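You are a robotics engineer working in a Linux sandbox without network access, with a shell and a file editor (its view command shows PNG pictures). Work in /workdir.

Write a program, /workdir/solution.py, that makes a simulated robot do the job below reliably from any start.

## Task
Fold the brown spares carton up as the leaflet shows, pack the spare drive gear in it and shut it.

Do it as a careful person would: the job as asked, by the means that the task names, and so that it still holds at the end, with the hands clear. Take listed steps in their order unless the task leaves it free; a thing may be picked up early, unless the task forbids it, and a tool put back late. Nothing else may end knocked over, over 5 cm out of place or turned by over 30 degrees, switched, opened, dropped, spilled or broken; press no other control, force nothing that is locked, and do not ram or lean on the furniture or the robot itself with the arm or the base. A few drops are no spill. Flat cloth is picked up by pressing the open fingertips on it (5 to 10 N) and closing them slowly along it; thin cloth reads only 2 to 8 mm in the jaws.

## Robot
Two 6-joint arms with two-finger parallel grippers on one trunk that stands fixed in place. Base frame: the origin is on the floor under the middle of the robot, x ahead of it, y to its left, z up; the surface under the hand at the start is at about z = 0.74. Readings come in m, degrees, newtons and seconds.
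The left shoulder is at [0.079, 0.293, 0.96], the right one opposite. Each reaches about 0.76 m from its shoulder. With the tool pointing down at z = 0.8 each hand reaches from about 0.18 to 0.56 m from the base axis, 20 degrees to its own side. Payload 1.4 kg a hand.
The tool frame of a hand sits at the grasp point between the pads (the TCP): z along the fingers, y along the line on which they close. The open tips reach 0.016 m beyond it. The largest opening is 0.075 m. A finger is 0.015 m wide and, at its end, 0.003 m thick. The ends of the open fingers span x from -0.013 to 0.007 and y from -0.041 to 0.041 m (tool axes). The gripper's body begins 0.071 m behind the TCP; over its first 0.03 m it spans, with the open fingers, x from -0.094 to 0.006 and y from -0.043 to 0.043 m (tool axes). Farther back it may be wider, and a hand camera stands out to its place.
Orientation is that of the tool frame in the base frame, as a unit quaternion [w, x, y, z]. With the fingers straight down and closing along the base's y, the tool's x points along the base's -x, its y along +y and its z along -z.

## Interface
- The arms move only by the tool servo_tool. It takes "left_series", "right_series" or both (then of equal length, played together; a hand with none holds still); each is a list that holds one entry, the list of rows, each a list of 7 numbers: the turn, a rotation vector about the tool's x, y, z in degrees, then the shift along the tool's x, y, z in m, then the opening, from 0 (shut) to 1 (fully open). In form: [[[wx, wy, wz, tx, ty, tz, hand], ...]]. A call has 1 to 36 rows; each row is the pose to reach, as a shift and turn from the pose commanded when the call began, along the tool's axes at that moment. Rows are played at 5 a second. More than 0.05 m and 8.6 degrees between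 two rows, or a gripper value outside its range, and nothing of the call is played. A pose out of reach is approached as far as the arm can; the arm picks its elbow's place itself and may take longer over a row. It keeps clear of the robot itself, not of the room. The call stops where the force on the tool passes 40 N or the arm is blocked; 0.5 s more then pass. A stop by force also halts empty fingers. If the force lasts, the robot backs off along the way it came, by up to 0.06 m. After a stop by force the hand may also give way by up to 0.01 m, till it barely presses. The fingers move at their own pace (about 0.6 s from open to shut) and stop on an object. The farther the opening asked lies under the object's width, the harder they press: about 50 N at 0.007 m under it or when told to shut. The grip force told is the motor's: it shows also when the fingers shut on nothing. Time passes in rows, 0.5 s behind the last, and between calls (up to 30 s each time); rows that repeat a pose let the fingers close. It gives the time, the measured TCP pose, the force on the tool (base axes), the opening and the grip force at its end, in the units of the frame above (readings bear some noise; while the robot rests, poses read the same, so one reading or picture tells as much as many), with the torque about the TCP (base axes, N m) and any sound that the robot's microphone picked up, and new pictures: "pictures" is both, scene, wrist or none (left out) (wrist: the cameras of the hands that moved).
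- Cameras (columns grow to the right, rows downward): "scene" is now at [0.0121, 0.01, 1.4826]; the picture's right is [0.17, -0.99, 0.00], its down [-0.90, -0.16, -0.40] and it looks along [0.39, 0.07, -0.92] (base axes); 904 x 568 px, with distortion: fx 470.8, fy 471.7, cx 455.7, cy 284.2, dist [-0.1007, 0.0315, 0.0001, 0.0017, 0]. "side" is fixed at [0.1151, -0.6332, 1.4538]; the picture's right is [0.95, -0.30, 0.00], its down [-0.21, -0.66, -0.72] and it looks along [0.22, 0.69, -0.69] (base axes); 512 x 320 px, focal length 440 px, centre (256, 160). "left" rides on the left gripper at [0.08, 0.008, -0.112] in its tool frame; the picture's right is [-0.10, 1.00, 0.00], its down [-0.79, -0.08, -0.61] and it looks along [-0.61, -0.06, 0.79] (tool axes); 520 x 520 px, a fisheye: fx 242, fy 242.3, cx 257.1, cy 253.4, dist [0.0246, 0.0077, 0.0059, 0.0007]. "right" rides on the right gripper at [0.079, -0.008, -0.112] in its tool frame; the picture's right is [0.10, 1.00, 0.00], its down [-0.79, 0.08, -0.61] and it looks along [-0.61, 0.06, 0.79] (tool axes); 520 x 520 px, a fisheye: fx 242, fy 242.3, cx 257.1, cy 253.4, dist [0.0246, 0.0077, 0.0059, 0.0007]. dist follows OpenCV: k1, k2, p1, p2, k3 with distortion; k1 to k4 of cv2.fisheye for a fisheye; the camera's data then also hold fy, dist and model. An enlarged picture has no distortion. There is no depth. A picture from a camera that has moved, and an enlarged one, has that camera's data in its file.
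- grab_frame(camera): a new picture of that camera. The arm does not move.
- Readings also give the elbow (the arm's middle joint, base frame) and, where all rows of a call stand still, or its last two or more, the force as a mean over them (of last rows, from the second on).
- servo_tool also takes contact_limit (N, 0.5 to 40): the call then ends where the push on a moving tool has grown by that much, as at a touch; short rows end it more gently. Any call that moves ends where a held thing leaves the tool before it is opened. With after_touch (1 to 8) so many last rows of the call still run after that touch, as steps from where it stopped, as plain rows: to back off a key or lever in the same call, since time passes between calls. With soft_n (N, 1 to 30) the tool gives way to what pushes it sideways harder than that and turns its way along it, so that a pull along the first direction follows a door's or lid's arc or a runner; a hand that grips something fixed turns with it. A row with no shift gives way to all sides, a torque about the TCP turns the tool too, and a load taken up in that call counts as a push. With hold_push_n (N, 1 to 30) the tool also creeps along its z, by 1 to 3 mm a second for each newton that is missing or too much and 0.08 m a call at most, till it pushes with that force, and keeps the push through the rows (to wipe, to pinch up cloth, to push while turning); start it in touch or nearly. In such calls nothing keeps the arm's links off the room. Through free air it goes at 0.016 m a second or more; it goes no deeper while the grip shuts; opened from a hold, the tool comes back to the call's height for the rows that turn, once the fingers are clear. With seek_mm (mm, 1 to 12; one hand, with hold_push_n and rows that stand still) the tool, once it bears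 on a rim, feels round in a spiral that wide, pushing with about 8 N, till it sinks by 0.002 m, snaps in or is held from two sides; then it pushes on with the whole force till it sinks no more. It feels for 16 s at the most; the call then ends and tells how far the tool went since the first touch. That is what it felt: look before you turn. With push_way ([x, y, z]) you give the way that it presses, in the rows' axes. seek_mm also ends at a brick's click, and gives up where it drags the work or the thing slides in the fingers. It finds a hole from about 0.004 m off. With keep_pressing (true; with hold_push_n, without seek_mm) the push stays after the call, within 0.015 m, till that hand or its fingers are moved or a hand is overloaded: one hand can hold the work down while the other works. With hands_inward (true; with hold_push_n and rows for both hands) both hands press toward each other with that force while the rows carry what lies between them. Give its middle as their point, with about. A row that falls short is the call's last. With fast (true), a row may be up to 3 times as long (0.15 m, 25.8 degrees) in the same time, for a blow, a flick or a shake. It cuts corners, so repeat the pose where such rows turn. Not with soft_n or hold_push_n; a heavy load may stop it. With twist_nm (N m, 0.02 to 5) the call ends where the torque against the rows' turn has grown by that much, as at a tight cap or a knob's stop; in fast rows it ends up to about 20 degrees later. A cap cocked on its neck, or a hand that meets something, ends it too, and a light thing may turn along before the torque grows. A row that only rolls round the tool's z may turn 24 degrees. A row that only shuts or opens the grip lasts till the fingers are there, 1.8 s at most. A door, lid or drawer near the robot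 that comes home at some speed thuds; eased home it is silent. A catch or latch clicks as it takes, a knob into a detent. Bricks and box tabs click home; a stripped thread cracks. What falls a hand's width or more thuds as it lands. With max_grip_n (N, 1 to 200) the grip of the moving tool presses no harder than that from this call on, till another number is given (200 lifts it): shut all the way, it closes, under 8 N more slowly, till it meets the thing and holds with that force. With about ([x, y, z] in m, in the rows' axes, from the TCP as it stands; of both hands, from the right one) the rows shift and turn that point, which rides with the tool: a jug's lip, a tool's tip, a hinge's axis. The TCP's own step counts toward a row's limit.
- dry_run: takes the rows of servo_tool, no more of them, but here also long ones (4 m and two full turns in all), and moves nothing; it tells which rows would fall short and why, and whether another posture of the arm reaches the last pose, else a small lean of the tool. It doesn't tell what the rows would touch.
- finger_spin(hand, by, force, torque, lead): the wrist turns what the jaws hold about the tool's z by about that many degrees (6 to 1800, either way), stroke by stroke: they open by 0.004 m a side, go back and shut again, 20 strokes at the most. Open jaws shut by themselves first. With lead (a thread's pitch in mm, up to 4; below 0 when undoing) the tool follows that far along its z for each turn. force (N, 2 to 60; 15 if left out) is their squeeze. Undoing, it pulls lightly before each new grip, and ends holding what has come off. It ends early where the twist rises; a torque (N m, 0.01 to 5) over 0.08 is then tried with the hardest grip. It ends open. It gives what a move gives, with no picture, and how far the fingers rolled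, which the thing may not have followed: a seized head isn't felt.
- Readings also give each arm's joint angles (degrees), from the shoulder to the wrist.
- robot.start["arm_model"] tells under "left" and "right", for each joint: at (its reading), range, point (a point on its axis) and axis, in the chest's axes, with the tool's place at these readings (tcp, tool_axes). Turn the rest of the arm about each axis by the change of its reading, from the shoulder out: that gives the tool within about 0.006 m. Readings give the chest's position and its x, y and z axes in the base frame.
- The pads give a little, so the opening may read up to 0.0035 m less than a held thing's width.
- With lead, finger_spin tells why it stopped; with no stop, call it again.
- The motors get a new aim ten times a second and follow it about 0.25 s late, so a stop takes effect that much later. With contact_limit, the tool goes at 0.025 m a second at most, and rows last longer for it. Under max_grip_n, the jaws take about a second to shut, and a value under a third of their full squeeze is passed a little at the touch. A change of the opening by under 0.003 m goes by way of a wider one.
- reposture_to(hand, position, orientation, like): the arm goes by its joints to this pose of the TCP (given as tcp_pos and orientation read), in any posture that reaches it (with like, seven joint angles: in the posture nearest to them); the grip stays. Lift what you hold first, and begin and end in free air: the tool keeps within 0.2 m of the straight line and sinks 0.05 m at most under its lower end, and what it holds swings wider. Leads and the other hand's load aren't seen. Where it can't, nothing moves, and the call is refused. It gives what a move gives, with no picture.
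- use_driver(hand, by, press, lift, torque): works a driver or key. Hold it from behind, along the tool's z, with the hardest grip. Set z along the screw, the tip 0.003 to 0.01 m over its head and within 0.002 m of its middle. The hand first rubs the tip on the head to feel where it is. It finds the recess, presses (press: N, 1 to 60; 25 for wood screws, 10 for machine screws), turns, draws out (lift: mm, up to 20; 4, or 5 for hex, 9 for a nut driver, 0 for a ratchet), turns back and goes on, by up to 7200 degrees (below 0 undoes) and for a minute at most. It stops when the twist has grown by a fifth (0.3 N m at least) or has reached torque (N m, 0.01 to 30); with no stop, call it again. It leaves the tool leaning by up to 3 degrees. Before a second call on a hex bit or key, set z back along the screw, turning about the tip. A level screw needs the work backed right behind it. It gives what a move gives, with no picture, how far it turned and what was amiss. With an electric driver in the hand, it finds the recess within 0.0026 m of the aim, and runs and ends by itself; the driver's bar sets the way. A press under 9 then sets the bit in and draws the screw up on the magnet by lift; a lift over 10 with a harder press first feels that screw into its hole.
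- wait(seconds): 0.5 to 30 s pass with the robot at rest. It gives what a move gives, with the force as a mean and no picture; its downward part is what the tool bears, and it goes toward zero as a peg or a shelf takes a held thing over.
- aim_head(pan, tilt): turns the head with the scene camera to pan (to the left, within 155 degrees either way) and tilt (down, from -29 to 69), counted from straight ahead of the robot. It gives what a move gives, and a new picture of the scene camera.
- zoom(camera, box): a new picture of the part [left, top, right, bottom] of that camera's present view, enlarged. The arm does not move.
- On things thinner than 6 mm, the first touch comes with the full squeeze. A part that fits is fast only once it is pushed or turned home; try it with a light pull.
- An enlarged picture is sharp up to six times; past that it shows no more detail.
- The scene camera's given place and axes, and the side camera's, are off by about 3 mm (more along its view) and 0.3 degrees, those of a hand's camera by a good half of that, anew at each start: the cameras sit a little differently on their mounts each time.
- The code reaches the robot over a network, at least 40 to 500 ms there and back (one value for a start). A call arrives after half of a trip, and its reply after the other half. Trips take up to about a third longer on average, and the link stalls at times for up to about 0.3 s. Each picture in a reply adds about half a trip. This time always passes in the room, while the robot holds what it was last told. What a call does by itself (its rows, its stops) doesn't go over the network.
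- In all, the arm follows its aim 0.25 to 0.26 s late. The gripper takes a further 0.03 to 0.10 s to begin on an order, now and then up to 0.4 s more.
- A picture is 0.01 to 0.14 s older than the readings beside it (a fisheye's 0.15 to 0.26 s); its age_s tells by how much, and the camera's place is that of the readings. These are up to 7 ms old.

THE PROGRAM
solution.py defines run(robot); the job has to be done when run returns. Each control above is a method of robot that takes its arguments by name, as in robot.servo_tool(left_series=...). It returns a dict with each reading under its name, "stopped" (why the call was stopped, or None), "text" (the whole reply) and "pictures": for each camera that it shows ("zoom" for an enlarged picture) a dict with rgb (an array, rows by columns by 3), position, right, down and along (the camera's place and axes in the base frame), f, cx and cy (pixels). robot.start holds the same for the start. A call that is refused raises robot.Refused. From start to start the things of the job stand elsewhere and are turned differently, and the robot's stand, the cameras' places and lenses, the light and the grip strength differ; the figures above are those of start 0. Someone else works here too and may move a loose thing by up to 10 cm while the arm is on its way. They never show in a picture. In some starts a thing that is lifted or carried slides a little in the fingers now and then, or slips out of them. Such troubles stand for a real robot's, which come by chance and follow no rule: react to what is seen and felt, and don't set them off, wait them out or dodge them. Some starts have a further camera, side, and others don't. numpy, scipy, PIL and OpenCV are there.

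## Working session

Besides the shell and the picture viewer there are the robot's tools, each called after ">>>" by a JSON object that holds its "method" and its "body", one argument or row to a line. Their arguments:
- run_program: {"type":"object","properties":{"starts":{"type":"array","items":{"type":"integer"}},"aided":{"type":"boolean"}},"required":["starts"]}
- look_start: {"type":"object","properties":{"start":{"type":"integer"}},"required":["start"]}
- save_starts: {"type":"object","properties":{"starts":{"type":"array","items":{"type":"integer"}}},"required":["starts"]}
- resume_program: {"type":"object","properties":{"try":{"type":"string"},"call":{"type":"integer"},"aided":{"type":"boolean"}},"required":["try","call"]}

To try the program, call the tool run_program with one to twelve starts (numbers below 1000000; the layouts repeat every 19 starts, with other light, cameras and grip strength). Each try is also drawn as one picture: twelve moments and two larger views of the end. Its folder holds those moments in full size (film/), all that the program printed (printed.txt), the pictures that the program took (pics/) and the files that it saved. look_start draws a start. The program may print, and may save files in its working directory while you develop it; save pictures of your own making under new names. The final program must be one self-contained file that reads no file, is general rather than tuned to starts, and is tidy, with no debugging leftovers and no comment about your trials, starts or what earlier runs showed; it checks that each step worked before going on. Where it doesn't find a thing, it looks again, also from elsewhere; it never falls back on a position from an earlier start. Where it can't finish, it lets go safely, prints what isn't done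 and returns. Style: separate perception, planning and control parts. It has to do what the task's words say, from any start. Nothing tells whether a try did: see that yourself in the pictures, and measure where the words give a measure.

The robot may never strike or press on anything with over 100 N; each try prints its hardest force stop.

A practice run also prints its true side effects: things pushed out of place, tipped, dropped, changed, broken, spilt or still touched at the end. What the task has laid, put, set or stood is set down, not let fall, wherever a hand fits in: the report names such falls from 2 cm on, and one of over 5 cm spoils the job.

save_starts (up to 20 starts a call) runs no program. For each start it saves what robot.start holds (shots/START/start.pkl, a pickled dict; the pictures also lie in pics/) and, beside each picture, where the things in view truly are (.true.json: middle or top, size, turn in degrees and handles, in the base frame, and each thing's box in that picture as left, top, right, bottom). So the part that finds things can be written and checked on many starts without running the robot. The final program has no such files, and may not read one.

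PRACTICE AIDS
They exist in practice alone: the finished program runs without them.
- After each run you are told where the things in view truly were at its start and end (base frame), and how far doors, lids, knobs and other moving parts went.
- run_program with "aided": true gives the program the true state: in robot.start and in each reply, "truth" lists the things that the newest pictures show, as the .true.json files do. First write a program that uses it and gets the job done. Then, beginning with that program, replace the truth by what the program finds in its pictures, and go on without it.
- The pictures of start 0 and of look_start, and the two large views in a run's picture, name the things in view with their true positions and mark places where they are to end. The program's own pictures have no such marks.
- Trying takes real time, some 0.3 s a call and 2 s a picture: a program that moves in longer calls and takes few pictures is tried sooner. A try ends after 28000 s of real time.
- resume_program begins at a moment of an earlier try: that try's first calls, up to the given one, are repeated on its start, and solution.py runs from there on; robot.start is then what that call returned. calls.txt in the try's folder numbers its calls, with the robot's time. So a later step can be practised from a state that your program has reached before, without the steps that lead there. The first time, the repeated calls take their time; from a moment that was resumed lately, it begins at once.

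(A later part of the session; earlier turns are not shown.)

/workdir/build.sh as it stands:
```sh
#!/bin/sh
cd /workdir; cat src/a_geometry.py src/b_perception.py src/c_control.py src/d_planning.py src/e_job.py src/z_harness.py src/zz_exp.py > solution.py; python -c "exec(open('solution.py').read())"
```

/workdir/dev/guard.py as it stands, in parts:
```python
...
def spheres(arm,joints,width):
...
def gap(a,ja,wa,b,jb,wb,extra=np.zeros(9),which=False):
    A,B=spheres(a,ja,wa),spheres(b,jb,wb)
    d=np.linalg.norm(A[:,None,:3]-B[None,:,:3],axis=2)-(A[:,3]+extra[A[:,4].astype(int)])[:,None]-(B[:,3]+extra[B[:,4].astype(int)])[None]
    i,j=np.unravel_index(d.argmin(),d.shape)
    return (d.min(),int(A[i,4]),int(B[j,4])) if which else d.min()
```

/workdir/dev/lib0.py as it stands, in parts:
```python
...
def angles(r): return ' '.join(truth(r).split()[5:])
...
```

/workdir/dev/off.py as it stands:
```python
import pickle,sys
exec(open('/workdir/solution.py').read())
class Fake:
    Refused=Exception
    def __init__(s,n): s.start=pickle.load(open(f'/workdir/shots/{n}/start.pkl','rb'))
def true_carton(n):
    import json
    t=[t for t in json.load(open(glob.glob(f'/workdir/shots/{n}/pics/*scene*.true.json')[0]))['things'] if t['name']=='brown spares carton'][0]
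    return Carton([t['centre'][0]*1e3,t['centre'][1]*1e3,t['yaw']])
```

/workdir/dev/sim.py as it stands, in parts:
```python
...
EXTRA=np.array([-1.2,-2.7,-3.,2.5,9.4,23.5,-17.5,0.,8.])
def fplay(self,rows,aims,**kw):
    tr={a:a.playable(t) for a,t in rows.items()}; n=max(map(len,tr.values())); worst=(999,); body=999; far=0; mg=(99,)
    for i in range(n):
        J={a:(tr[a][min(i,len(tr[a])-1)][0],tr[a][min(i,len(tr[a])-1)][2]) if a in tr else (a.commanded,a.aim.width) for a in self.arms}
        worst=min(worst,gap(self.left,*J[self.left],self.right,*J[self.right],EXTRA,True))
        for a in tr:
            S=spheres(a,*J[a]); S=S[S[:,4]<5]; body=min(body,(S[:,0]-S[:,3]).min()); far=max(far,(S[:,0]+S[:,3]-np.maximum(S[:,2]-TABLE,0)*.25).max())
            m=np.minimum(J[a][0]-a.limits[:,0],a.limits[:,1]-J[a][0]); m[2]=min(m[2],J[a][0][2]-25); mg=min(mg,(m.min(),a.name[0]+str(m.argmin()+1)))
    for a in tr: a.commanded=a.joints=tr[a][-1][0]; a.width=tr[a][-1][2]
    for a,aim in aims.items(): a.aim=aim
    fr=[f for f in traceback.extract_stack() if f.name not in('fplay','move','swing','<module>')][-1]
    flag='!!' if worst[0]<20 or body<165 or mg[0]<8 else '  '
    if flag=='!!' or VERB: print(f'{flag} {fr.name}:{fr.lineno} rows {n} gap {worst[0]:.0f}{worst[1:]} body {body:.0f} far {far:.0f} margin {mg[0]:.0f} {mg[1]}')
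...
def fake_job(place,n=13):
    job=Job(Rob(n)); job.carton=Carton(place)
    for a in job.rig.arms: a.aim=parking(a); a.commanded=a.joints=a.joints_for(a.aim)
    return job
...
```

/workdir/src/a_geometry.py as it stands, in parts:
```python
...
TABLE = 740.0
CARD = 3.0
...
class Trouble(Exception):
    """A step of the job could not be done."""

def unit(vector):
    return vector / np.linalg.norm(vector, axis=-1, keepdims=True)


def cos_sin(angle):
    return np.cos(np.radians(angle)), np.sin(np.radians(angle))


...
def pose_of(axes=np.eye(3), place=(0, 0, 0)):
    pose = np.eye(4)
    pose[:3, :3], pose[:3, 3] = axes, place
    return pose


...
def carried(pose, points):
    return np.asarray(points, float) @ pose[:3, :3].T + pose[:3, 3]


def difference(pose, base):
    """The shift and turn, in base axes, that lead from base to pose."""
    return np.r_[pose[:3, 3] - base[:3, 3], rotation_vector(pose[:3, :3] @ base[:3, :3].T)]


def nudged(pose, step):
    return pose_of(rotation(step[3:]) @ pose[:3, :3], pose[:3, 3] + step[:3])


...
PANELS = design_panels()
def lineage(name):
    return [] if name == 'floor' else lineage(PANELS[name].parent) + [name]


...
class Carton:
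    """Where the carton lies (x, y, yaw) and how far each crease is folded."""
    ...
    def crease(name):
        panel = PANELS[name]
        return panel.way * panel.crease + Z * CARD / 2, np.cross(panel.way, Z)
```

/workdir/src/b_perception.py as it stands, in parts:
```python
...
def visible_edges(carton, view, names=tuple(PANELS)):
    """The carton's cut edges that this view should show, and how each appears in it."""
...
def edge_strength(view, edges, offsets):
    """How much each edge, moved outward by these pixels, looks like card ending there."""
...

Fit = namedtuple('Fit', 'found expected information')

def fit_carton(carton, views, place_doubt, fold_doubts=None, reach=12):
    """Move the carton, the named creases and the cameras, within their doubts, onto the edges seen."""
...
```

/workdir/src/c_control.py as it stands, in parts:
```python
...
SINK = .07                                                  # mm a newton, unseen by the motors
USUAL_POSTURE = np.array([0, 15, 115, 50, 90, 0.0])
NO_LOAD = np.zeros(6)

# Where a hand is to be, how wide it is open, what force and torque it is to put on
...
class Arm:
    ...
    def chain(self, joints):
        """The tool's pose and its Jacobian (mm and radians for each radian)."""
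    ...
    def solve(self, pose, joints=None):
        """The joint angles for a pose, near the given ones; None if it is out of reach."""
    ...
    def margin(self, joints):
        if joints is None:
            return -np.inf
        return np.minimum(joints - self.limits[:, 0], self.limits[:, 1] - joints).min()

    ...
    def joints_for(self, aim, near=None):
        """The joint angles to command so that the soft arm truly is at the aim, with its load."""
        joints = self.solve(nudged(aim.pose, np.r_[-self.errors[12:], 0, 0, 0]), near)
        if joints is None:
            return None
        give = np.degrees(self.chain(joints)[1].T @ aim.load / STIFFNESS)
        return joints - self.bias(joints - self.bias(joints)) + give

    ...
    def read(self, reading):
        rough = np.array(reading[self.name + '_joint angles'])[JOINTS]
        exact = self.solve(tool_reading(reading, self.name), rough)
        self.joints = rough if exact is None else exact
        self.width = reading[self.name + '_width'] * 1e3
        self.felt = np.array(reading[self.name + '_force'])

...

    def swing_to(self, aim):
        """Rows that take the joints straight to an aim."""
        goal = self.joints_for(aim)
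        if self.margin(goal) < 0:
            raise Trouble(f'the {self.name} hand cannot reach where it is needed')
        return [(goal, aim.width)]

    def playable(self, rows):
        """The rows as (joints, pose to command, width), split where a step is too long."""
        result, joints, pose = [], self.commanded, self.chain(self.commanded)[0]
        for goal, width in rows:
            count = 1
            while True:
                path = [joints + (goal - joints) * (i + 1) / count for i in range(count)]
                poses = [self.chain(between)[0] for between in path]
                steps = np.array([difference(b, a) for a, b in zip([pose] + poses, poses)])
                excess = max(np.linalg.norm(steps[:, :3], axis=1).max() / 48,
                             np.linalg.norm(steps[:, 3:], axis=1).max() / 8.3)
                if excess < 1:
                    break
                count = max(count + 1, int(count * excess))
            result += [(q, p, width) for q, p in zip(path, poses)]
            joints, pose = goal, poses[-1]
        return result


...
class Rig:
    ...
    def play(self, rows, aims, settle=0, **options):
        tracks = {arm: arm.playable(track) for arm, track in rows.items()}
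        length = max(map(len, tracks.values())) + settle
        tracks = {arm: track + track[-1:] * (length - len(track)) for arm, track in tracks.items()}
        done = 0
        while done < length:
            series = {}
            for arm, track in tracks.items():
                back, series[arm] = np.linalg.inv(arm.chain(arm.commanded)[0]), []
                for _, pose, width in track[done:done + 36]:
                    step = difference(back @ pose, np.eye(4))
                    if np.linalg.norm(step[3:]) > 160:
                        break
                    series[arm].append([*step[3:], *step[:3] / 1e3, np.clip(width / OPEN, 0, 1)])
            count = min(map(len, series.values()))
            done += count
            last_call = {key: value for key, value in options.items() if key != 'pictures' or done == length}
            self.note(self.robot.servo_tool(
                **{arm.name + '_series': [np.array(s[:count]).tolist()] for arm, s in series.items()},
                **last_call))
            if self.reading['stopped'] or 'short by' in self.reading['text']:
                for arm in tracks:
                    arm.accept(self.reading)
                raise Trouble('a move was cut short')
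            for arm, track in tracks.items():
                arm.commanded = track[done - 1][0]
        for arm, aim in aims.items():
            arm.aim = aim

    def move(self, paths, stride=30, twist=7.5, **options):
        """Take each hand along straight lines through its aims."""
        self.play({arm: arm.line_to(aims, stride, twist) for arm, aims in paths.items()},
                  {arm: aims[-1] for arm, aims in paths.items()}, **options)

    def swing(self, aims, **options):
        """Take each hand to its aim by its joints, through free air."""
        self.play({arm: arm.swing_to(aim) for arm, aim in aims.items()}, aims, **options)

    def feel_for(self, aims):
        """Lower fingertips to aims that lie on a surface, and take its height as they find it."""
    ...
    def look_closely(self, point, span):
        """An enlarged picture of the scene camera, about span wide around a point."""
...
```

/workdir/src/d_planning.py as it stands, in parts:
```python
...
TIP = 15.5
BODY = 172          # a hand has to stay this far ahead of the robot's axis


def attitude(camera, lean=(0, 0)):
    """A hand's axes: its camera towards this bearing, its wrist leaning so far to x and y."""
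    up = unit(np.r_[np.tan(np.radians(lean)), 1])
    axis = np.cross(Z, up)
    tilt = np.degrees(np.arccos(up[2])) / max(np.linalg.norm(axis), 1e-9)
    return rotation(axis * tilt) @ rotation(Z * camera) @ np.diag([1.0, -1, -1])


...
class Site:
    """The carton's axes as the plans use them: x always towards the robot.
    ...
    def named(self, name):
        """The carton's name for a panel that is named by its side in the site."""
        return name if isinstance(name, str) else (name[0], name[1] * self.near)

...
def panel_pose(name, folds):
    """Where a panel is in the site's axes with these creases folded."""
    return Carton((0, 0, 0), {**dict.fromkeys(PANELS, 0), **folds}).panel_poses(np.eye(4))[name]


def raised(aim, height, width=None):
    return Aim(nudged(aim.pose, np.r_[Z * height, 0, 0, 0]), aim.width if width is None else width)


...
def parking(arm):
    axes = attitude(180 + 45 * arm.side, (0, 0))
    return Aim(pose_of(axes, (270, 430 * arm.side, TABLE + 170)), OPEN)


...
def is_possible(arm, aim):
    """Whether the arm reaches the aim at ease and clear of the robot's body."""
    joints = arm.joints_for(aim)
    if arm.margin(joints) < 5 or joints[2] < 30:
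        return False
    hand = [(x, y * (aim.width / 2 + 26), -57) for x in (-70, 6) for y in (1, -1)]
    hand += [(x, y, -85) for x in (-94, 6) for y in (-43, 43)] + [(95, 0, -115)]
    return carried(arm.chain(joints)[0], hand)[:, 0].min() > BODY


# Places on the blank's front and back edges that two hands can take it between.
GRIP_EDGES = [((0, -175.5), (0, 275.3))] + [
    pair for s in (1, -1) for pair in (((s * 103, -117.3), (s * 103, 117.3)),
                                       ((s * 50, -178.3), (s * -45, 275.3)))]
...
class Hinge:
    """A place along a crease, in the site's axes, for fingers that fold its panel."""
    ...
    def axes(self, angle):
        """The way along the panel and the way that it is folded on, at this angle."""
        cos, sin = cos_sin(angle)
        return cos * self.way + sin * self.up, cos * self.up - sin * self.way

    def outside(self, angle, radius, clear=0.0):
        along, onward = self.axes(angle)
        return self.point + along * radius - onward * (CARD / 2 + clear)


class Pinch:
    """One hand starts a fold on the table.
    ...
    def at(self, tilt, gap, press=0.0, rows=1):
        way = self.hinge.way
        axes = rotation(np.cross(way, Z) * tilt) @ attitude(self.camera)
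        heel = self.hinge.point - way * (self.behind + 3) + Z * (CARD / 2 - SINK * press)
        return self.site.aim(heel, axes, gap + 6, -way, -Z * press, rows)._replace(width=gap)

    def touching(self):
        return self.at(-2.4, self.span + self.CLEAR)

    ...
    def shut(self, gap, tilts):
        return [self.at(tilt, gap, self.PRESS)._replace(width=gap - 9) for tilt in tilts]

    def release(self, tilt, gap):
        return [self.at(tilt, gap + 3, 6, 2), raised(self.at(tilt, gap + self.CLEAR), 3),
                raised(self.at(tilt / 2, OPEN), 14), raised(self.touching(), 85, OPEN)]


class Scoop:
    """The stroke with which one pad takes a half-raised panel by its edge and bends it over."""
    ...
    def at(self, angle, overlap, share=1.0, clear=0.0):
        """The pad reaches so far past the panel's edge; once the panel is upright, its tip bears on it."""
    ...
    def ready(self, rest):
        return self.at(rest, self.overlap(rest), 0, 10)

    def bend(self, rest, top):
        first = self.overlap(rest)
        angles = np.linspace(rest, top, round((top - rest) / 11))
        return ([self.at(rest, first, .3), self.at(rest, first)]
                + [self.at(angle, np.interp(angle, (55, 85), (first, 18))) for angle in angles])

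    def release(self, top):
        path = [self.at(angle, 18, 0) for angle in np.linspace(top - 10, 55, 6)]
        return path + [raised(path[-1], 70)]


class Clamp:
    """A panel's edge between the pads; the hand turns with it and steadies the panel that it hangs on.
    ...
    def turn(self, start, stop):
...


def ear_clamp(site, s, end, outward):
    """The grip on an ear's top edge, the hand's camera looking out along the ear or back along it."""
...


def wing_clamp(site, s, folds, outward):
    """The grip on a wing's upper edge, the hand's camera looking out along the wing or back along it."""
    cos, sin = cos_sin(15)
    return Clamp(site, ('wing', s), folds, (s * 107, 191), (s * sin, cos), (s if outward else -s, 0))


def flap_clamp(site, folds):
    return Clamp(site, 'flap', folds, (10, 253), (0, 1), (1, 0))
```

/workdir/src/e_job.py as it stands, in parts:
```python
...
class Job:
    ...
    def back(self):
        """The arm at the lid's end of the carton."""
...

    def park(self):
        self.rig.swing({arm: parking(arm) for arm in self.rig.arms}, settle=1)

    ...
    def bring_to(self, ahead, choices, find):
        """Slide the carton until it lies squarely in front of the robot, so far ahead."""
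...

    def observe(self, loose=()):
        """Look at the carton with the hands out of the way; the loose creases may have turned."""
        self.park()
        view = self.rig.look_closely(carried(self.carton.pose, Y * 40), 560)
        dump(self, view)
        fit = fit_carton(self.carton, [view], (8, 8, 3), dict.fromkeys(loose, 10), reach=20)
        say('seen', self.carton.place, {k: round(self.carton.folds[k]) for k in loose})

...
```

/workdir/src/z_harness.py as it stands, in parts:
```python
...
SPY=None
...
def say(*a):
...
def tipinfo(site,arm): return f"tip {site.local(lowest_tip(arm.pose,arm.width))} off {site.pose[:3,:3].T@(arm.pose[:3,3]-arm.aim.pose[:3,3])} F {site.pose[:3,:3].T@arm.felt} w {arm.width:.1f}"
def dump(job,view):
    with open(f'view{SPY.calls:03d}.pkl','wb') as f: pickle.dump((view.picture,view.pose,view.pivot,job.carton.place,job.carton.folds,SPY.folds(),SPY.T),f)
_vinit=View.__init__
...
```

```bash
cd /workdir; cat > dev/t12.py <<'E'
exec(open('/workdir/dev/sim.py').read())
import itertools
job=fake_job([348,0,180]); W=job.back; H=job.front
def wc(site,s,sig,lam,o):
    cos,sin=cos_sin(lam); return Clamp(site,('wing',s),{'back wall':sig-8,'lid':8},(s*107,191),(s*sin,cos),(s if o else -s,0))
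def ext(arm,j):
    S=spheres(arm,j,3); S=S[S[:,4]<5]; return (S[:,0]-S[:,3]).min(),(S[:,0]+S[:,3]-np.maximum(S[:,2]-TABLE,0)*.25).max()
def score(cl,angs,hold=None):
    m=99;b=999;f=0;g=999;j=None
    for a in angs:
        aim=cl.at(a,3); j=W.joints_for(aim,j)
        if j is None: return -99,0,999,0
        e=ext(W,j); m=min(m,W.margin(j),j[2]-25); b=min(b,e[0]); f=max(f,e[1])
        if hold is not None: g=min(g,gap(W,j,3,H,hold,10,EXTRA))
    return round(m),round(b),round(f),round(g)
def merit(r): return min(r[0]-10,(r[1]-172)/2+3,(475-r[2])/2+3,(r[3]-20)/2)
def setup(X0,Y0,yaw):
    site=Site(Carton([X0,Y0,yaw])); hold=H.joints_for(site.aim((10,-58,30),attitude(0,(0,0)),10))
    cx=carried(site.pose,[(x,y,0) for x in (-78,78) for y in (-63,63)])[:,0]
    print(X0,Y0,yaw,'holder',round(H.margin(hold)),np.round(ext(H,hold)),'tray',round(cx.min()),round(cx.max()),end=''); return site,hold
def search(site,hold,*specs):
    for tag,s,o,angs,lams in specs:
        R=[(score(wc(site,s,sig,lam,o),angs,hold),sig,lam) for sig in (40,50,60) for lam in lams]
        print('    ',tag,max(R,key=lambda r:merit(r[0])),end='')
    print()
for p in ((350,40,160),(340,40,160),(340,60,165),(350,40,150),(330,80,170)):
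    search(*setup(*p),('far',-1,0,(0,45,90,120,152),(10,15)))
for p in ((360,40,200),(360,0,210),(360,40,210),(370,40,195),(350,40,220),(350,0,230)):
    search(*setup(*p),('near1o',1,1,(0,30,60,90),(15,)),('near1o',1,1,(0,30,60,90,110),(15,20)),('near2',1,0,(52,90,120,152),(10,15)),('near2',1,0,(65,90,120,152),(10,15)))
for p in ((350,40,180),(350,0,180),(350,0,195)):
    site,hold=setup(*p)
    for top in (80,95):
        R=[(score(Clamp(site,'flap',{'back wall':sig-8,'lid':8},(10,253),(np.sin(np.radians(l)),np.cos(np.radians(l))),(1,0)),(15,50,top),hold),sig,l) for sig in (28,35,45) for l in (0,10,20)]
        print('  flap',top,max(R,key=lambda r:merit(r[0])),end='')
    print()
E
python dev/t12.py
```

```text
350 40 160 holder 44 [268. 427.] tray 255 445     far ((27, 219, 449, 97), 50, 10)
340 40 160 holder 45 [258. 418.] tray 245 435     far ((32, 221, 445, 56), 60, 10)
340 60 165 holder 47 [251. 412.] tray 248 432     far ((26, 223, 459, 95), 50, 10)
350 40 150 holder 42 [285. 436.] tray 251 449     far ((40, 210, 416, 53), 60, 10)
330 80 170 holder 51 [233. 397.] tray 242 418     far ((25, 233, 470, 52), 60, 10)
360 40 200 holder 49 [233. 398.] tray 265 455     near1o ((36, 219, 390, 166), 40, 15)     near1o ((26, 219, 390, 143), 40, 15)     near2 ((12, 208, 432, 53), 60, 15)     near2 ((20, 230, 427, 64), 60, 10)
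360 0 210 holder 48 [229. 388.] tray 261 459     near1o ((31, 229, 389, 93), 60, 15)     near1o ((24, 229, 389, 65), 60, 15)     near2 ((-11, 235, 450, 44), 60, 15)     near2 ((3, 246, 450, 44), 60, 15)
360 40 210 holder 50 [229. 388.] tray 261 459     near1o ((32, 229, 389, 92), 60, 15)     near1o ((24, 248, 412, 101), 50, 15)     near2 ((-3, 235, 450, 47), 60, 15)     near2 ((7, 254, 446, 58), 60, 10)
370 40 195 holder 47 [246. 412.] tray 278 462     near1o ((36, 204, 376, 168), 40, 15)     near1o ((20, 204, 376, 146), 40, 15)     near2 ((17, 212, 427, 67), 60, 10)     near2 ((23, 229, 427, 67), 60, 10)
350 40 220 holder 43 [219. 366.] tray 250 450     near1o ((26, 257, 412, 94), 60, 15)     near1o ((19, 257, 414, 62), 60, 15)     near2 ((-17, 256, 453, 41), 60, 15)     near2 ((-6, 271, 452, 52), 60, 10)
350 0 230 holder 27 [222. 354.] tray 252 448     near1o ((19, 293, 445, 86), 60, 15)     near1o ((13, 281, 441, 42), 60, 20)     near2 ((-42, 299, 463, 46), 60, 10)     near2 ((-25, 300, 463, 46), 60, 10)
350 40 180 holder 47 [240. 403.] tray 272 428  flap 80 ((37, 218, 379, 80), 28, 10)  flap 95 ((14, 240, 401, 21), 28, 0)
350 0 180 holder 44 [240. 403.] tray 272 428  flap 80 ((40, 218, 379, 81), 28, 10)  flap 95 ((20, 240, 401, 21), 28, 0)
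350 0 195 holder 47 [226. 392.] tray 258 442  flap 80 ((45, 246, 430, 64), 35, 20)  flap 95 ((38, 244, 444, 35), 28, 20)
```

```bash
cd /workdir; python - <<'E'
p='src/d_planning.py'; s=open(p).read()
a=s.index('def wing_clamp(')
s=s[:a]+'''def wing_clamp(site, s, folds, outward):
    """The grip on a wing's upper edge, the hand's camera looking out along the wing or back along it."""
    cos, sin = cos_sin(15 if outward else 10)
    return Clamp(site, ('wing', s), folds, (s * 107, 192), (s * sin, cos), (s if outward else -s, 0))


def flap_clamp(site, folds):
    cos, sin = cos_sin(12)
    return Clamp(site, 'flap', folds, (10, 253), (sin, cos), (1, 0))


def wall_grip(site, width, height=30.0):
    """The grip on the finished front wall, by which the tray is held and moved."""
    return site.aim((10, -58.1, height), attitude(0), width)


def hinge_of(name, folds):
    panel = PANELS[name]
    pose = panel_pose(panel.parent, folds)
    return Hinge(carried(pose, Carton.crease(name)[0] + X * 10), pose[:3, :3] @ panel.way, pose[:3, 2])


class Push:
    """Shut fingers push on the outside of the panels at the front (end -1) or at the back (end 1).

    The hand leans outward, so that the back of its upper finger is a ramp for a panel's edge.
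    """

    TAPER = 10.5

    def __init__(self, site, end):
        self.site, self.end = site, end

    def at(self, corner, lean, force=(0, 0), width=0, rows=2):
        """The aim that has the outer corner of the upper fingertip there."""
        cos, sin = cos_sin(lean)
        return self.site.aim(corner - 3 * np.array([0, -self.end * cos, sin]), attitude(0, (0, self.end * lean)),
                             width, -self.end * Y, (0, -self.end * force[0], force[1]), rows)

    def under(self, name, folds, length, overlap, lean, push, clear=0.0):
        """The fingers reach so far past the free edge of a panel."""
        hinge, angle = hinge_of(name, folds), folds[name]
        along, onward = hinge.axes(angle)
        ramp = np.array([0, self.end * cos_sin(lean - self.TAPER)[1], cos_sin(lean - self.TAPER)[0]])
        if ramp @ onward > 0:
            corner = hinge.outside(angle, length) - overlap * ramp
            onward = unit(np.array([0, -self.end * ramp[2], abs(ramp[1])]) + onward / 2)
        else:
            corner = hinge.outside(angle, length - overlap)
        return self.at(corner + self.end * Y * clear, lean, (-self.end * push * onward[1], push * onward[2]))

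    def lift(self, wall, name, length, rest, push, flex):
        """Get under the raised last panel and carry it up until the wall stands."""
        first = np.clip((length * cos_sin(rest)[1] - 7.5) / cos_sin(50 - self.TAPER)[0], 5, 14)
        flat = {name: rest}
        path = [self.under(name, flat, length, first, 50, 0, 16), self.under(name, flat, length, first, 50, push)]
        for angle in np.linspace(8, 90, 11):
            folds = {other: flat.get(other, 0) + turn * min(1, angle / 16) for other, turn in flex.items()}
            path.append(self.under(name, {**folds, wall: angle}, length, np.interp(angle, (8, 40), (first, 14)),
                                   np.interp(angle, (45, 90), (50, 38)), push))
        return path

    def tip_over(self):
        """With the front wall standing, turn the inner wall in and reach one finger back over the wall."""
        path = [self.under('inner wall', {'front wall': 90, 'inner wall': angle}, 52, 14, lean, 4)
                for angle, lean in ((45, 30), (58, 20), (70, 10), (82, 0))]
        return path + [self.at(np.array([10, -21, 70]), 0, (1.5, -4), width) for width in (12, 24, 36, 48, 60, 64)]

    def roll_down(self):
        """The inner finger takes the inner wall down while the outer one keeps the front wall upright."""
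        return [self.at(np.array([10, y + 3, z]), 0, force, width) for y, z, width, force in (
            (-23, 58, 60, (1.5, -4)), (-25, 46, 48, (0, -4)), (-30, 36, 36, (0, -4)), (-36, 28, 28, (0, -6)),
            (-43, 22, 20, (0, -4)), (-49, 19, 13, (0, 0)), (-53.2, 18, 8, (0, 0)))]
'''
open(p,'w').write(s)

p='src/b_perception.py'; s=open(p).read()
s=s.replace('''Fit = namedtuple(''','''def search_fold(carton, view, name, angles):
    """Set a crease to that of the angles at which the panels on it show best."""
    names = [other for other in PANELS if name in lineage(other)]
    scores = []
    for angle in angles:
        carton.folds[name] = angle
        edges = visible_edges(carton, view, names)
        strength = edge_strength(view, edges, np.arange(-5, 5.1, 1)) if len(edges.owner) else np.zeros((1, 1))
        scores.append(np.minimum(strength.max(1), .2).sum())
    carton.folds[name] = angles[np.argmax(np.convolve(scores, (.3, 1, .3), 'same'))]


Fit = namedtuple(''')
open(p,'w').write(s)

p='src/c_control.py'; s=open(p).read()
s=s.replace("""                raise Trouble('a move was cut short')""","""                if 'left the tool' in str(self.reading['stopped']):
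                    raise Slipped('a thing slipped out of the fingers')
                raise Trouble('a move was cut short')""")
s=s.replace('''    def swing(self, aims''','''    def work(self, arm, aims, **options):
        """Go through the aims one by one, also where card slides out from between the fingers."""
        for aim in aims:
            try:
                self.move({arm: [aim]}, **options)
            except Slipped:
                self.move({arm: [aim]}, **options)
            say('  work', tipinfo(SITE[0], arm))

    def swing(self, aims''')
open(p,'w').write(s)
p='src/a_geometry.py'; s=open(p).read()
s=s.replace('''def unit(''','''class Slipped(Trouble):
    """What the fingers held has left them."""


def unit(''',1)
open(p,'w').write(s)

p='src/e_job.py'; s=open(p).read()
a=s.index('    def observe(self')
s=s[:a]+'''    def observe(self, loose=(), arms=None):
        """Look at the carton with the hands out of the way; the loose creases may have turned."""
        self.park(arms)
        view = self.rig.look_closely(carried(self.carton.pose, Y * 40), 560)
        dump(self, view, loose)
        fit = fit_carton(self.carton, [view], (8, 8, 3), dict.fromkeys(loose, 10), reach=20)
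        say('seen', self.carton.place, {k: round(self.carton.folds[k]) for k in loose})

    def hold(self, arm, spot, axes, force, width=0):
        """Pin the carton to the table with the fingertips."""
        def pressing(share):
            return self.site.aim((*spot, CARD + SINK * share * force[2]), axes, width, None,
                                 np.multiply(force, (share > .9, share > .9, share)), 2 if share else 1)

        self.rig.swing({arm: raised(pressing(0), 85)})
        self.rig.move({arm: [raised(pressing(0), 6), pressing(0), pressing(.6), pressing(1)]}, settle=1)

    def withdraw(self, arm, height=85):
        rest = raised(arm.aim, 2)._replace(rows=2)
        self.rig.move({arm: [rest, raised(rest, height)]})

    def let_set(self, name, angle):
        """Keep a crease bent while the card sets, and note how far it will spring back."""
        self.rig.robot.wait(seconds=7)
        self.carton.folds[self.site.named(name)] = rest = .63 * angle - 5
        return rest

    def break_crease(self, name, arm, hinge, length, camera, behind=5):
        """Pinch a panel up from the table until it stays raised enough to get a finger under it."""
        rig = self.rig
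        for _ in range(6):
            rest = self.carton.folds[name]
            if rest > 16.5:
                return rest
            pinch = Pinch(self.site, hinge, length * cos_sin(rest)[0], behind, camera)
            rig.swing({arm: raised(pinch.touching(), 85)})
            rig.feel_for({arm: pinch.touching()})
            rig.move({arm: [pinch.pressing()]})
            rig.move({arm: pinch.shut(pinch.span, [pinch.LEVEL])}, max_grip_n=13 if rest < 5 else 10, settle=4)
            rig.move({arm: pinch.shut(arm.width, np.linspace(3, 31, 5))}, settle=20)
            say('tilted', arm.width)
            rig.move({arm: pinch.release(31, arm.width)})
            self.carton.folds[name] = rest / 2 + 14
            self.observe([name])
        raise Trouble('a panel does not come up from the table')

    def raise_side(self, s):
        rig, worker, holder = self.rig, self.front, self.back
        side = self.site.named(('side', s))
        rest = self.break_crease(side, worker, Hinge((s * 76.5, 10, CARD / 2), s * X), 55, -90)
        scoop = Scoop(self.site, Hinge((s * 76.5, -30, CARD / 2), s * X), 55, 175, attitude(-90, (3 * s, -10)))
        rig.swing({worker: raised(scoop.ready(rest), 85)})
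        if s < 0:
            self.hold(holder, (30, 48), attitude(-60, (5, 25)), (-4, 0, -25))
        else:
            self.hold(holder, (-10, 48), attitude(0, (10, 25)), (4, 0, -25))
        rig.move({worker: [scoop.ready(rest)]})
        rig.move({worker: scoop.bend(rest, 155)})
        say('bent', tipinfo(self.site, worker))
        self.let_set(('side', s), 142)
        rig.move({worker: scoop.release(155)})
        self.withdraw(holder)
        self.observe([side])

    def far_side(self):
        self.raise_side(-1)

    def near_side(self):
        self.bring_to(348, GRIP_EDGES[:1], self.observe)
        self.raise_side(1)

    def turn_panel(self, arm, clamp, top, away=60, **changed):
        """Take a panel by its edge, bend it to top, let it set and bring it back to where it rests."""
        rig, start = self.rig, self.carton.folds[self.site.named(clamp.name)]
        rig.swing({arm: clamp.at(start, 50, away)})
        rig.move({arm: [clamp.at(start, 50), clamp.at(start, 0)]}, settle=4, max_grip_n=18)
        say('clamped', tipinfo(self.site, arm))
        if not 1 < arm.width < 5:
            raise Trouble('a panel is not where the fingers shut')
        rig.move({arm: clamp.turn(start, top)})
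        say('turned', tipinfo(self.site, arm))
        rest = self.let_set(clamp.name, top)
        rig.move({arm: clamp.turn(top, rest) + [clamp.at(rest, 30)._replace(rows=3), clamp.at(rest, 30, away)]})
        say('let go')

    def fold_ears(self, end):
        worker, holder = (self.front, self.back) if end < 0 else (self.back, self.front)
        ears = [self.site.named(('front ear' if end < 0 else 'back ear', s)) for s in (-1, 1)]
        self.carton.folds.update(dict.fromkeys(ears, -8))
        self.hold(holder, (0, -end * 150), attitude(end * -75, (0, -end * 15)), (0, 0, -24), 60)
        self.turn_panel(worker, ear_clamp(self.site, -1, end, True), 146)
        self.turn_panel(worker, ear_clamp(self.site, 1, end, True), 55)
        self.turn_panel(worker, ear_clamp(self.site, 1, end, False), 146)
        self.withdraw(holder)
        self.observe(ears)

    def front_ears(self):
        self.fold_ears(-1)

    def back_ears(self):
        self.fold_ears(1)

    def crease_front(self):
        self.break_crease('inner wall', self.front, Hinge((10, -123.4, CARD / 2), -Y), 52, 0, 1)

    def front_wall(self):
        rig, worker, holder = self.rig, self.front, self.back
        push = Push(self.site, -1)
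        SITE[0] = self.site
        path = push.lift('front wall', 'inner wall', 52, self.carton.folds['inner wall'], 3.5, {'inner wall': 12})
        rig.swing({worker: raised(path[0], 80)})
        self.hold(holder, (0, 25), attitude(-60, (0, 35)), (0, -3, -25))
        rig.move({worker: path[:1]})
        for part in (path[1:4], path[4:7], path[7:10], path[10:], push.tip_over()[:4], push.tip_over()[4:]):
            rig.move({worker: part}, max_grip_n=45)
            say('lift', tipinfo(self.site, worker))
        rig.work(worker, push.roll_down())
        self.withdraw(holder)
        rig.move({worker: [wall_grip(self.site, 0, 18)]}, settle=4)
        say('pinched', tipinfo(self.site, worker))
        rig.robot.wait(seconds=7)
        rig.move({worker: [wall_grip(self.site, 20, 18)._replace(rows=3)]})
        say('opened')
        rig.move({worker: [wall_grip(self.site, 20, 90)]})
        self.carton.folds.update(dict.fromkeys(['front wall', 'wall top', 'inner wall'], 90))
        self.carton.folds.update({(kind, s): 90 for kind in ('side', 'front ear') for s in (1, -1)})
        self.observe()

    def crease_flap(self):
        self.break_crease('flap', self.back, Hinge((10, 229.6, CARD / 2), Y), 45.7, 0)

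    def take_tray(self):
        self.rig.swing({self.front: wall_grip(self.site, 45, 90)})
        self.rig.move({self.front: [wall_grip(self.site, 45), wall_grip(self.site, 0)]}, settle=4, max_grip_n=35)
        self.rig.move({self.front: [wall_grip(self.site, 0, 28)]})
        say('tray', tipinfo(self.site, self.front))

    def shift_tray(self, ahead, aside, turn, loose):
        """Carry the held tray to a place, aside towards the front hand and turned as seen in the site."""
        near, before = self.site.near, self.site
        self.park([self.back])
        self.carton.place = np.array([ahead, aside * near, 90 + (90 + turn) * near], float)
        self.rig.move({self.front: [wall_grip(before, 0, 31.5), wall_grip(self.site, 0, 31.5),
                                    wall_grip(self.site, 0, 28)]}, stride=12, twist=4)
        self.observe(loose, [self.back])

    def back_wall(self):
        rig, worker = self.rig, self.back
        push = Push(self.site, 1)
        path = push.lift('back wall', 'flap', 45.7, self.carton.folds['flap'], 1.8, {'flap': 5, 'lid': 9})
        path.append(push.under('flap', {'back wall': 90, 'lid': 17, 'flap': self.carton.folds['flap'] + 7}, 45.7, 14, 35, 2))
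        rig.swing({worker: raised(path[0], 80)})
        self.take_tray()
        rig.move({worker: path[:1]})
        for part in (path[1:4], path[4:7], path[7:10], path[10:]):
            rig.move({worker: part})
            say('lift', tipinfo(self.site, worker))
        self.let_set('back wall', 91)
        folds = {'lid': 3, 'flap': self.carton.folds['flap']}
        rig.move({worker: [push.under('flap', {**folds, 'back wall': angle}, 45.7, 14, 45, 0, clear)
                           for angle, clear in ((80, 0), (65, 0), (50, 0), (48, 50))]})
        say('let go')
        self.carton.folds['lid'] = 3

    def wings(self):
        def slope():
            return {name: self.carton.folds[name] for name in ('back wall', 'lid')}

        self.shift_tray(345, 40, -18, ['back wall', 'lid'])
        self.turn_panel(self.back, wing_clamp(self.site, -1, slope(), False), 152, 100)
        self.shift_tray(365, 40, 12, ['back wall', 'lid', self.site.named(('wing', -1))])
        self.turn_panel(self.back, wing_clamp(self.site, 1, slope(), True), 90, 100)
        self.turn_panel(self.back, wing_clamp(self.site, 1, slope(), False), 152, 100)
        self.observe(['back wall', 'lid', ('wing', 1), ('wing', -1)], [self.back])

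    def flap(self):
        rig, arm, folds = self.rig, self.back, self.carton.folds
        start, low = folds['flap'], 30 - folds['lid']

        def at(wall, angle, width, out=0):
            return flap_clamp(self.site, {'back wall': wall, 'lid': folds['lid']}).at(angle, width, out)

        rig.swing({arm: at(folds['back wall'], start, 50, 60)})
        rig.move({arm: [at(folds['back wall'], start, width) for width in (50, 0)]}, settle=4, max_grip_n=25)
        say('clamped', tipinfo(self.site, arm))
        rig.move({arm: [at(*angles, 0) for angles in np.linspace((folds['back wall'], start), (low, 90), 10)]})
        say('turned', tipinfo(self.site, arm))
        rest = self.let_set('flap', 90)
        rig.move({arm: [at(*angles, 0) for angles in np.linspace((low, 90), (folds['back wall'], rest), 6)]
                  + [at(folds['back wall'], rest, 30)._replace(rows=3), at(folds['back wall'], rest, 30, 50)]})
        self.shift_tray(348, 20, 0, ['back wall', 'lid', 'flap'])
        rig.move({self.front: [wall_grip(self.site, 30)._replace(rows=3), wall_grip(self.site, 30, 90)]})
        self.observe(['back wall', 'lid', 'flap', ('wing', 1), ('wing', -1)])

SITE = [None]
'''
s=s.replace('''    def park(self):
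        self.rig.swing({arm: parking(arm) for arm in self.rig.arms}, settle=1)''','''    def park(self, arms=None):
        self.rig.swing({arm: parking(arm) for arm in arms or self.rig.arms}, settle=1)''')
open(p,'w').write(s)
p='src/z_harness.py'; s=open(p).read()
s=s.replace("def dump(job,view):","def dump(job,view,loose=()):").replace("SPY.folds(),SPY.T),f)","SPY.folds(),SPY.T,list(loose)),f)")
open(p,'w').write(s)
E
cat > src/zz_exp.py <<'E'
STAGES=['survey','arrange','far_side','near_side','front_ears','back_ears','crease_front','front_wall','crease_flap','back_wall','wings','flap']
E
./build.sh; sed -i 's/^Job.observe=.*/Job.observe=lambda self,loose=(),arms=None:self.park(arms)/; s/a.width=tr\[a\]\[-1\]\[2\]/a.width=max(2.5,tr[a][-1][2])/' dev/sim.py
cat > dev/t9.py <<'E'
exec(open('/workdir/dev/sim.py').read())
def tipinfo(*a): pass
VERB=False
for yaw in (178,2):
  print('yaw',yaw); job=fake_job([300,0,yaw]); job.bring_to=lambda a,*r:job.carton.place.__setitem__(0,a)
  for n in (sys.argv[1:] or STAGES[2:]): print(n); (getattr(job,n)() if hasattr(job,n) else globals()[n](job))
E
python dev/t9.py
```

```text
yaw 178
far_side
near_side
front_ears
!! turn_panel:1255 rows 21 gap 8(2, 1) body 252 far 445 margin 24 l6
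!! turn_panel:1250 rows 22 gap 147(2, 7) body 162 far 321 margin 26 l6
!! turn_panel:1255 rows 16 gap 13(5, 5) body 210 far 375 margin 34 l6
!! turn_panel:1258 rows 13 gap 16(5, 5) body 208 far 375 margin 37 l4
back_ears
!! turn_panel:1255 rows 21 gap 8(1, 2) body 248 far 437 margin 20 r6
!! turn_panel:1250 rows 22 gap 144(7, 6) body 153 far 312 margin 21 r6
!! turn_panel:1255 rows 16 gap -6(5, 6) body 206 far 371 margin 28 r6
!! turn_panel:1258 rows 13 gap -2(5, 6) body 204 far 371 margin 37 r4
crease_front
front_wall
crease_flap
back_wall
wings
!! turn_panel:1250 rows 8 gap 224(2, 0) body 160 far 317 margin 30 r4
!! turn_panel:1251 rows 5 gap 163(1, 0) body 164 far 325 margin 36 r3
!! turn_panel:1250 rows 22 gap 176(5, 0) body 158 far 303 margin 10 r6
flap
yaw 2
far_side
near_side
!! raise_side:1233 rows 14 gap 7(7, 6) body 191 far 357 margin 53 r3
!! raise_side:1236 rows 9 gap 6(7, 6) body 208 far 346 margin 48 r4
!! withdraw:1195 rows 5 gap 9(7, 6) body 231 far 414 margin 55 l3
front_ears
!! turn_panel:1255 rows 21 gap 8(1, 2) body 252 far 445 margin 24 r6
!! turn_panel:1250 rows 22 gap 147(7, 2) body 162 far 321 margin 26 r6
!! turn_panel:1255 rows 16 gap -7(5, 6) body 210 far 375 margin 34 r6
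!! turn_panel:1258 rows 13 gap 0(5, 6) body 208 far 375 margin 37 r4
back_ears
!! turn_panel:1255 rows 21 gap 8(2, 1) body 248 far 437 margin 20 l6
!! turn_panel:1250 rows 22 gap 146(2, 7) body 153 far 312 margin 21 l6
!! turn_panel:1255 rows 16 gap 14(5, 7) body 206 far 371 margin 28 l6
!! turn_panel:1258 rows 13 gap 18(5, 5) body 204 far 371 margin 37 l4
crease_front
front_wall
crease_flap
back_wall
wings
!! turn_panel:1250 rows 8 gap 224(0, 2) body 160 far 317 margin 30 l4
!! turn_panel:1251 rows 5 gap 163(0, 1) body 164 far 325 margin 36 l3
!! turn_panel:1250 rows 22 gap 176(0, 5) body 158 far 303 margin 10 l6
flap
```

```bash
cd /workdir; python - <<'E'
p='src/c_control.py'; s=open(p).read()
a=s.index('    def swing_to('); b=s.index('    def playable(')
s=s[:a]+'''    def swing_to(self, aim):
        """Rows that take the joints straight to an aim, bowed out where the robot's body is near."""
        goal = self.joints_for(aim)
        if self.margin(goal) < 0:
            raise Trouble(f'the {self.name} hand cannot reach where it is needed')
        path = np.linspace(self.commanded, goal, 9)
        lacks = np.array([BODY + 12 - self.nearest(joints, aim.width) for joints in path])
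        lacks -= np.linspace(max(lacks[0], 0), max(lacks[-1], 0), 9)
        if lacks.max() < 1:
            return [(goal, aim.width)]
        path = [self.solve(nudged(self.chain(joints)[0], np.r_[X * max(lack, 0), 0, 0, 0]), joints)
                for joints, lack in zip(path[1:], lacks[1:])]
        return [(joints, aim.width) for joints in path if joints is not None]

    def nearest(self, joints, width):
        """How near the hand comes to the robot's axis, straight ahead of it."""
        hand = [(x, y * (width / 2 + 26), -57) for x in (-70, 6) for y in (1, -1)]
        hand += [(x, y, -85) for x in (-94, 6) for y in (-43, 43)] + [(95, 0, -115)]
        return carried(self.chain(joints)[0], hand)[:, 0].min()

'''+s[b:]
s=s.replace("NO_LOAD = np.zeros(6)","NO_LOAD = np.zeros(6)\nBODY = 172                                                  # a hand stays this far ahead")
open(p,'w').write(s)
p='src/d_planning.py'; s=open(p).read()
s=s.replace("BODY = 172          # a hand has to stay this far ahead of the robot's axis\n","")
a=s.index('    if arm.margin(joints) < 5 or joints[2] < 30:'); b=s.index('# Places on the blank')
s=s[:a]+"    return arm.margin(joints) > 5 and joints[2] > 30 and arm.nearest(joints, aim.width) > BODY\n\n\n"+s[b:]
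open(p,'w').write(s)
E
./build.sh; cat > dev/t13.py <<'E'
exec(open('/workdir/dev/sim.py').read())
import itertools
R={}
for yaw in (180,0):
  job=fake_job([350,0,yaw]); site=job.site
  for end in (-1,1):
    W,H=(job.front,job.back) if end<0 else (job.back,job.front)
    J=[W.joints_for(ear_clamp(site,s,end,o).at(a,3,out)) for s,o,A in ((-1,1,(90,120,146)),(1,0,(90,120,146))) for a in A for out in ((0,60) if a==90 else (0,))]
    for cam,lx,ly in itertools.product((-60,-30,0,75),(-10,0,10),(15,25,35)):
        aim=site.aim((0,-end*(190 if end<0 else 155),3),attitude(-end*cam,(lx,-end*ly)),60); h=H.joints_for(aim)
        R.setdefault((cam,lx,ly),[]).append((round(min(gap(W,j,3,H,h,60,EXTRA) for j in J)),round(H.margin(h))))
for k,v in sorted(R.items(),key=lambda kv:-min(x[0] for x in kv[1]))[:14]: print(k,v)
E
python dev/t13.py
```

```text
(-30, -10, 35) [(126, 53), (100, 53), (126, 53), (100, 53)]
(-30, 0, 35) [(123, 53), (95, 53), (123, 53), (95, 53)]
(-30, 10, 35) [(121, 44), (92, 42), (121, 44), (92, 42)]
(0, -10, 35) [(116, 52), (89, 52), (116, 52), (89, 52)]
(0, 0, 35) [(115, 53), (87, 53), (115, 53), (87, 53)]
(0, 10, 35) [(114, 47), (86, 46), (114, 47), (86, 46)]
(-30, -10, 25) [(117, 52), (84, 55), (117, 52), (84, 55)]
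(-30, 0, 25) [(113, 53), (83, 53), (113, 53), (83, 53)]
(-60, 10, 35) [(114, 41), (82, 39), (114, 41), (82, 39)]
(-30, 10, 25) [(110, 42), (80, 43), (110, 43), (80, 42)]
(-60, 0, 35) [(110, 51), (76, 49), (110, 51), (76, 49)]
(-60, -10, 35) [(108, 54), (73, 53), (108, 54), (73, 53)]
(0, 10, 25) [(103, 46), (73, 47), (103, 46), (73, 47)]
(0, 0, 25) [(105, 56), (69, 56), (103, 56), (75, 56)]
```

```bash
cd /workdir; python - <<'E'
p='src/e_job.py'; s=open(p).read()
s=s.replace("self.hold(holder, (0, -end * 150), attitude(end * -75, (0, -end * 15)), (0, 0, -24), 60)","self.hold(holder, (0, 185 if end < 0 else -152), attitude(end * 60, (-14.3, -end * 23.8)), (0, 0, -22), 60)")
s=s.replace("Hinge((s * 76.5, -30, CARD / 2), s * X), 55, 175, attitude(-90, (3 * s, -10)))","Hinge((s * 76.5, -33, CARD / 2), s * X), 55, 175, attitude(-90, (3 * s, -12)))").replace("attitude(0, (10, 25)), (4, 0, -25))","attitude(0, (10, 28)), (4, 0, -25))")
open(p,'w').write(s)
E
cat > src/zz_exp.py <<'E'
def probe(job):
    rig=job.rig; arm=rig.right; back=np.linalg.inv(arm.chain(arm.commanded)[0])
    if abs(job.carton.place[0]-319)>15: return
    for z in (0,40,80,120,160):
        rows=[]
        for x in range(330,170,-10):
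            st=difference(back@pose_of(attitude(180),(x,-60,TABLE+20+z)),np.eye(4)); rows.append([*st[3:],*st[:3]/1e3,0])
        t=rig.robot.dry_run(right_series=[np.array(rows).tolist()])['text']; print('camera z',TABLE+20+z+112,t[:150].replace('\n',' '))
STAGES=['survey','probe','arrange','far_side','near_side','front_ears','back_ears','crease_front','front_wall','crease_flap','back_wall','wings','flap']
E
./build.sh; sed -i 's/STAGES\[2:\]/STAGES[STAGES.index("far_side"):]/' dev/t9.py; python dev/t9.py
```

```text
yaw 178
far_side
near_side
front_ears
back_ears
crease_front
front_wall
crease_flap
back_wall
wings
!! turn_panel:1259 rows 8 gap 224(2, 0) body 160 far 317 margin 30 r4
!! turn_panel:1260 rows 5 gap 163(1, 0) body 164 far 325 margin 36 r3
flap
yaw 2
far_side
near_side
front_ears
back_ears
crease_front
front_wall
crease_flap
back_wall
wings
!! turn_panel:1259 rows 8 gap 224(0, 2) body 160 far 317 margin 30 l4
!! turn_panel:1260 rows 5 gap 163(0, 1) body 164 far 325 margin 36 l3
flap
```

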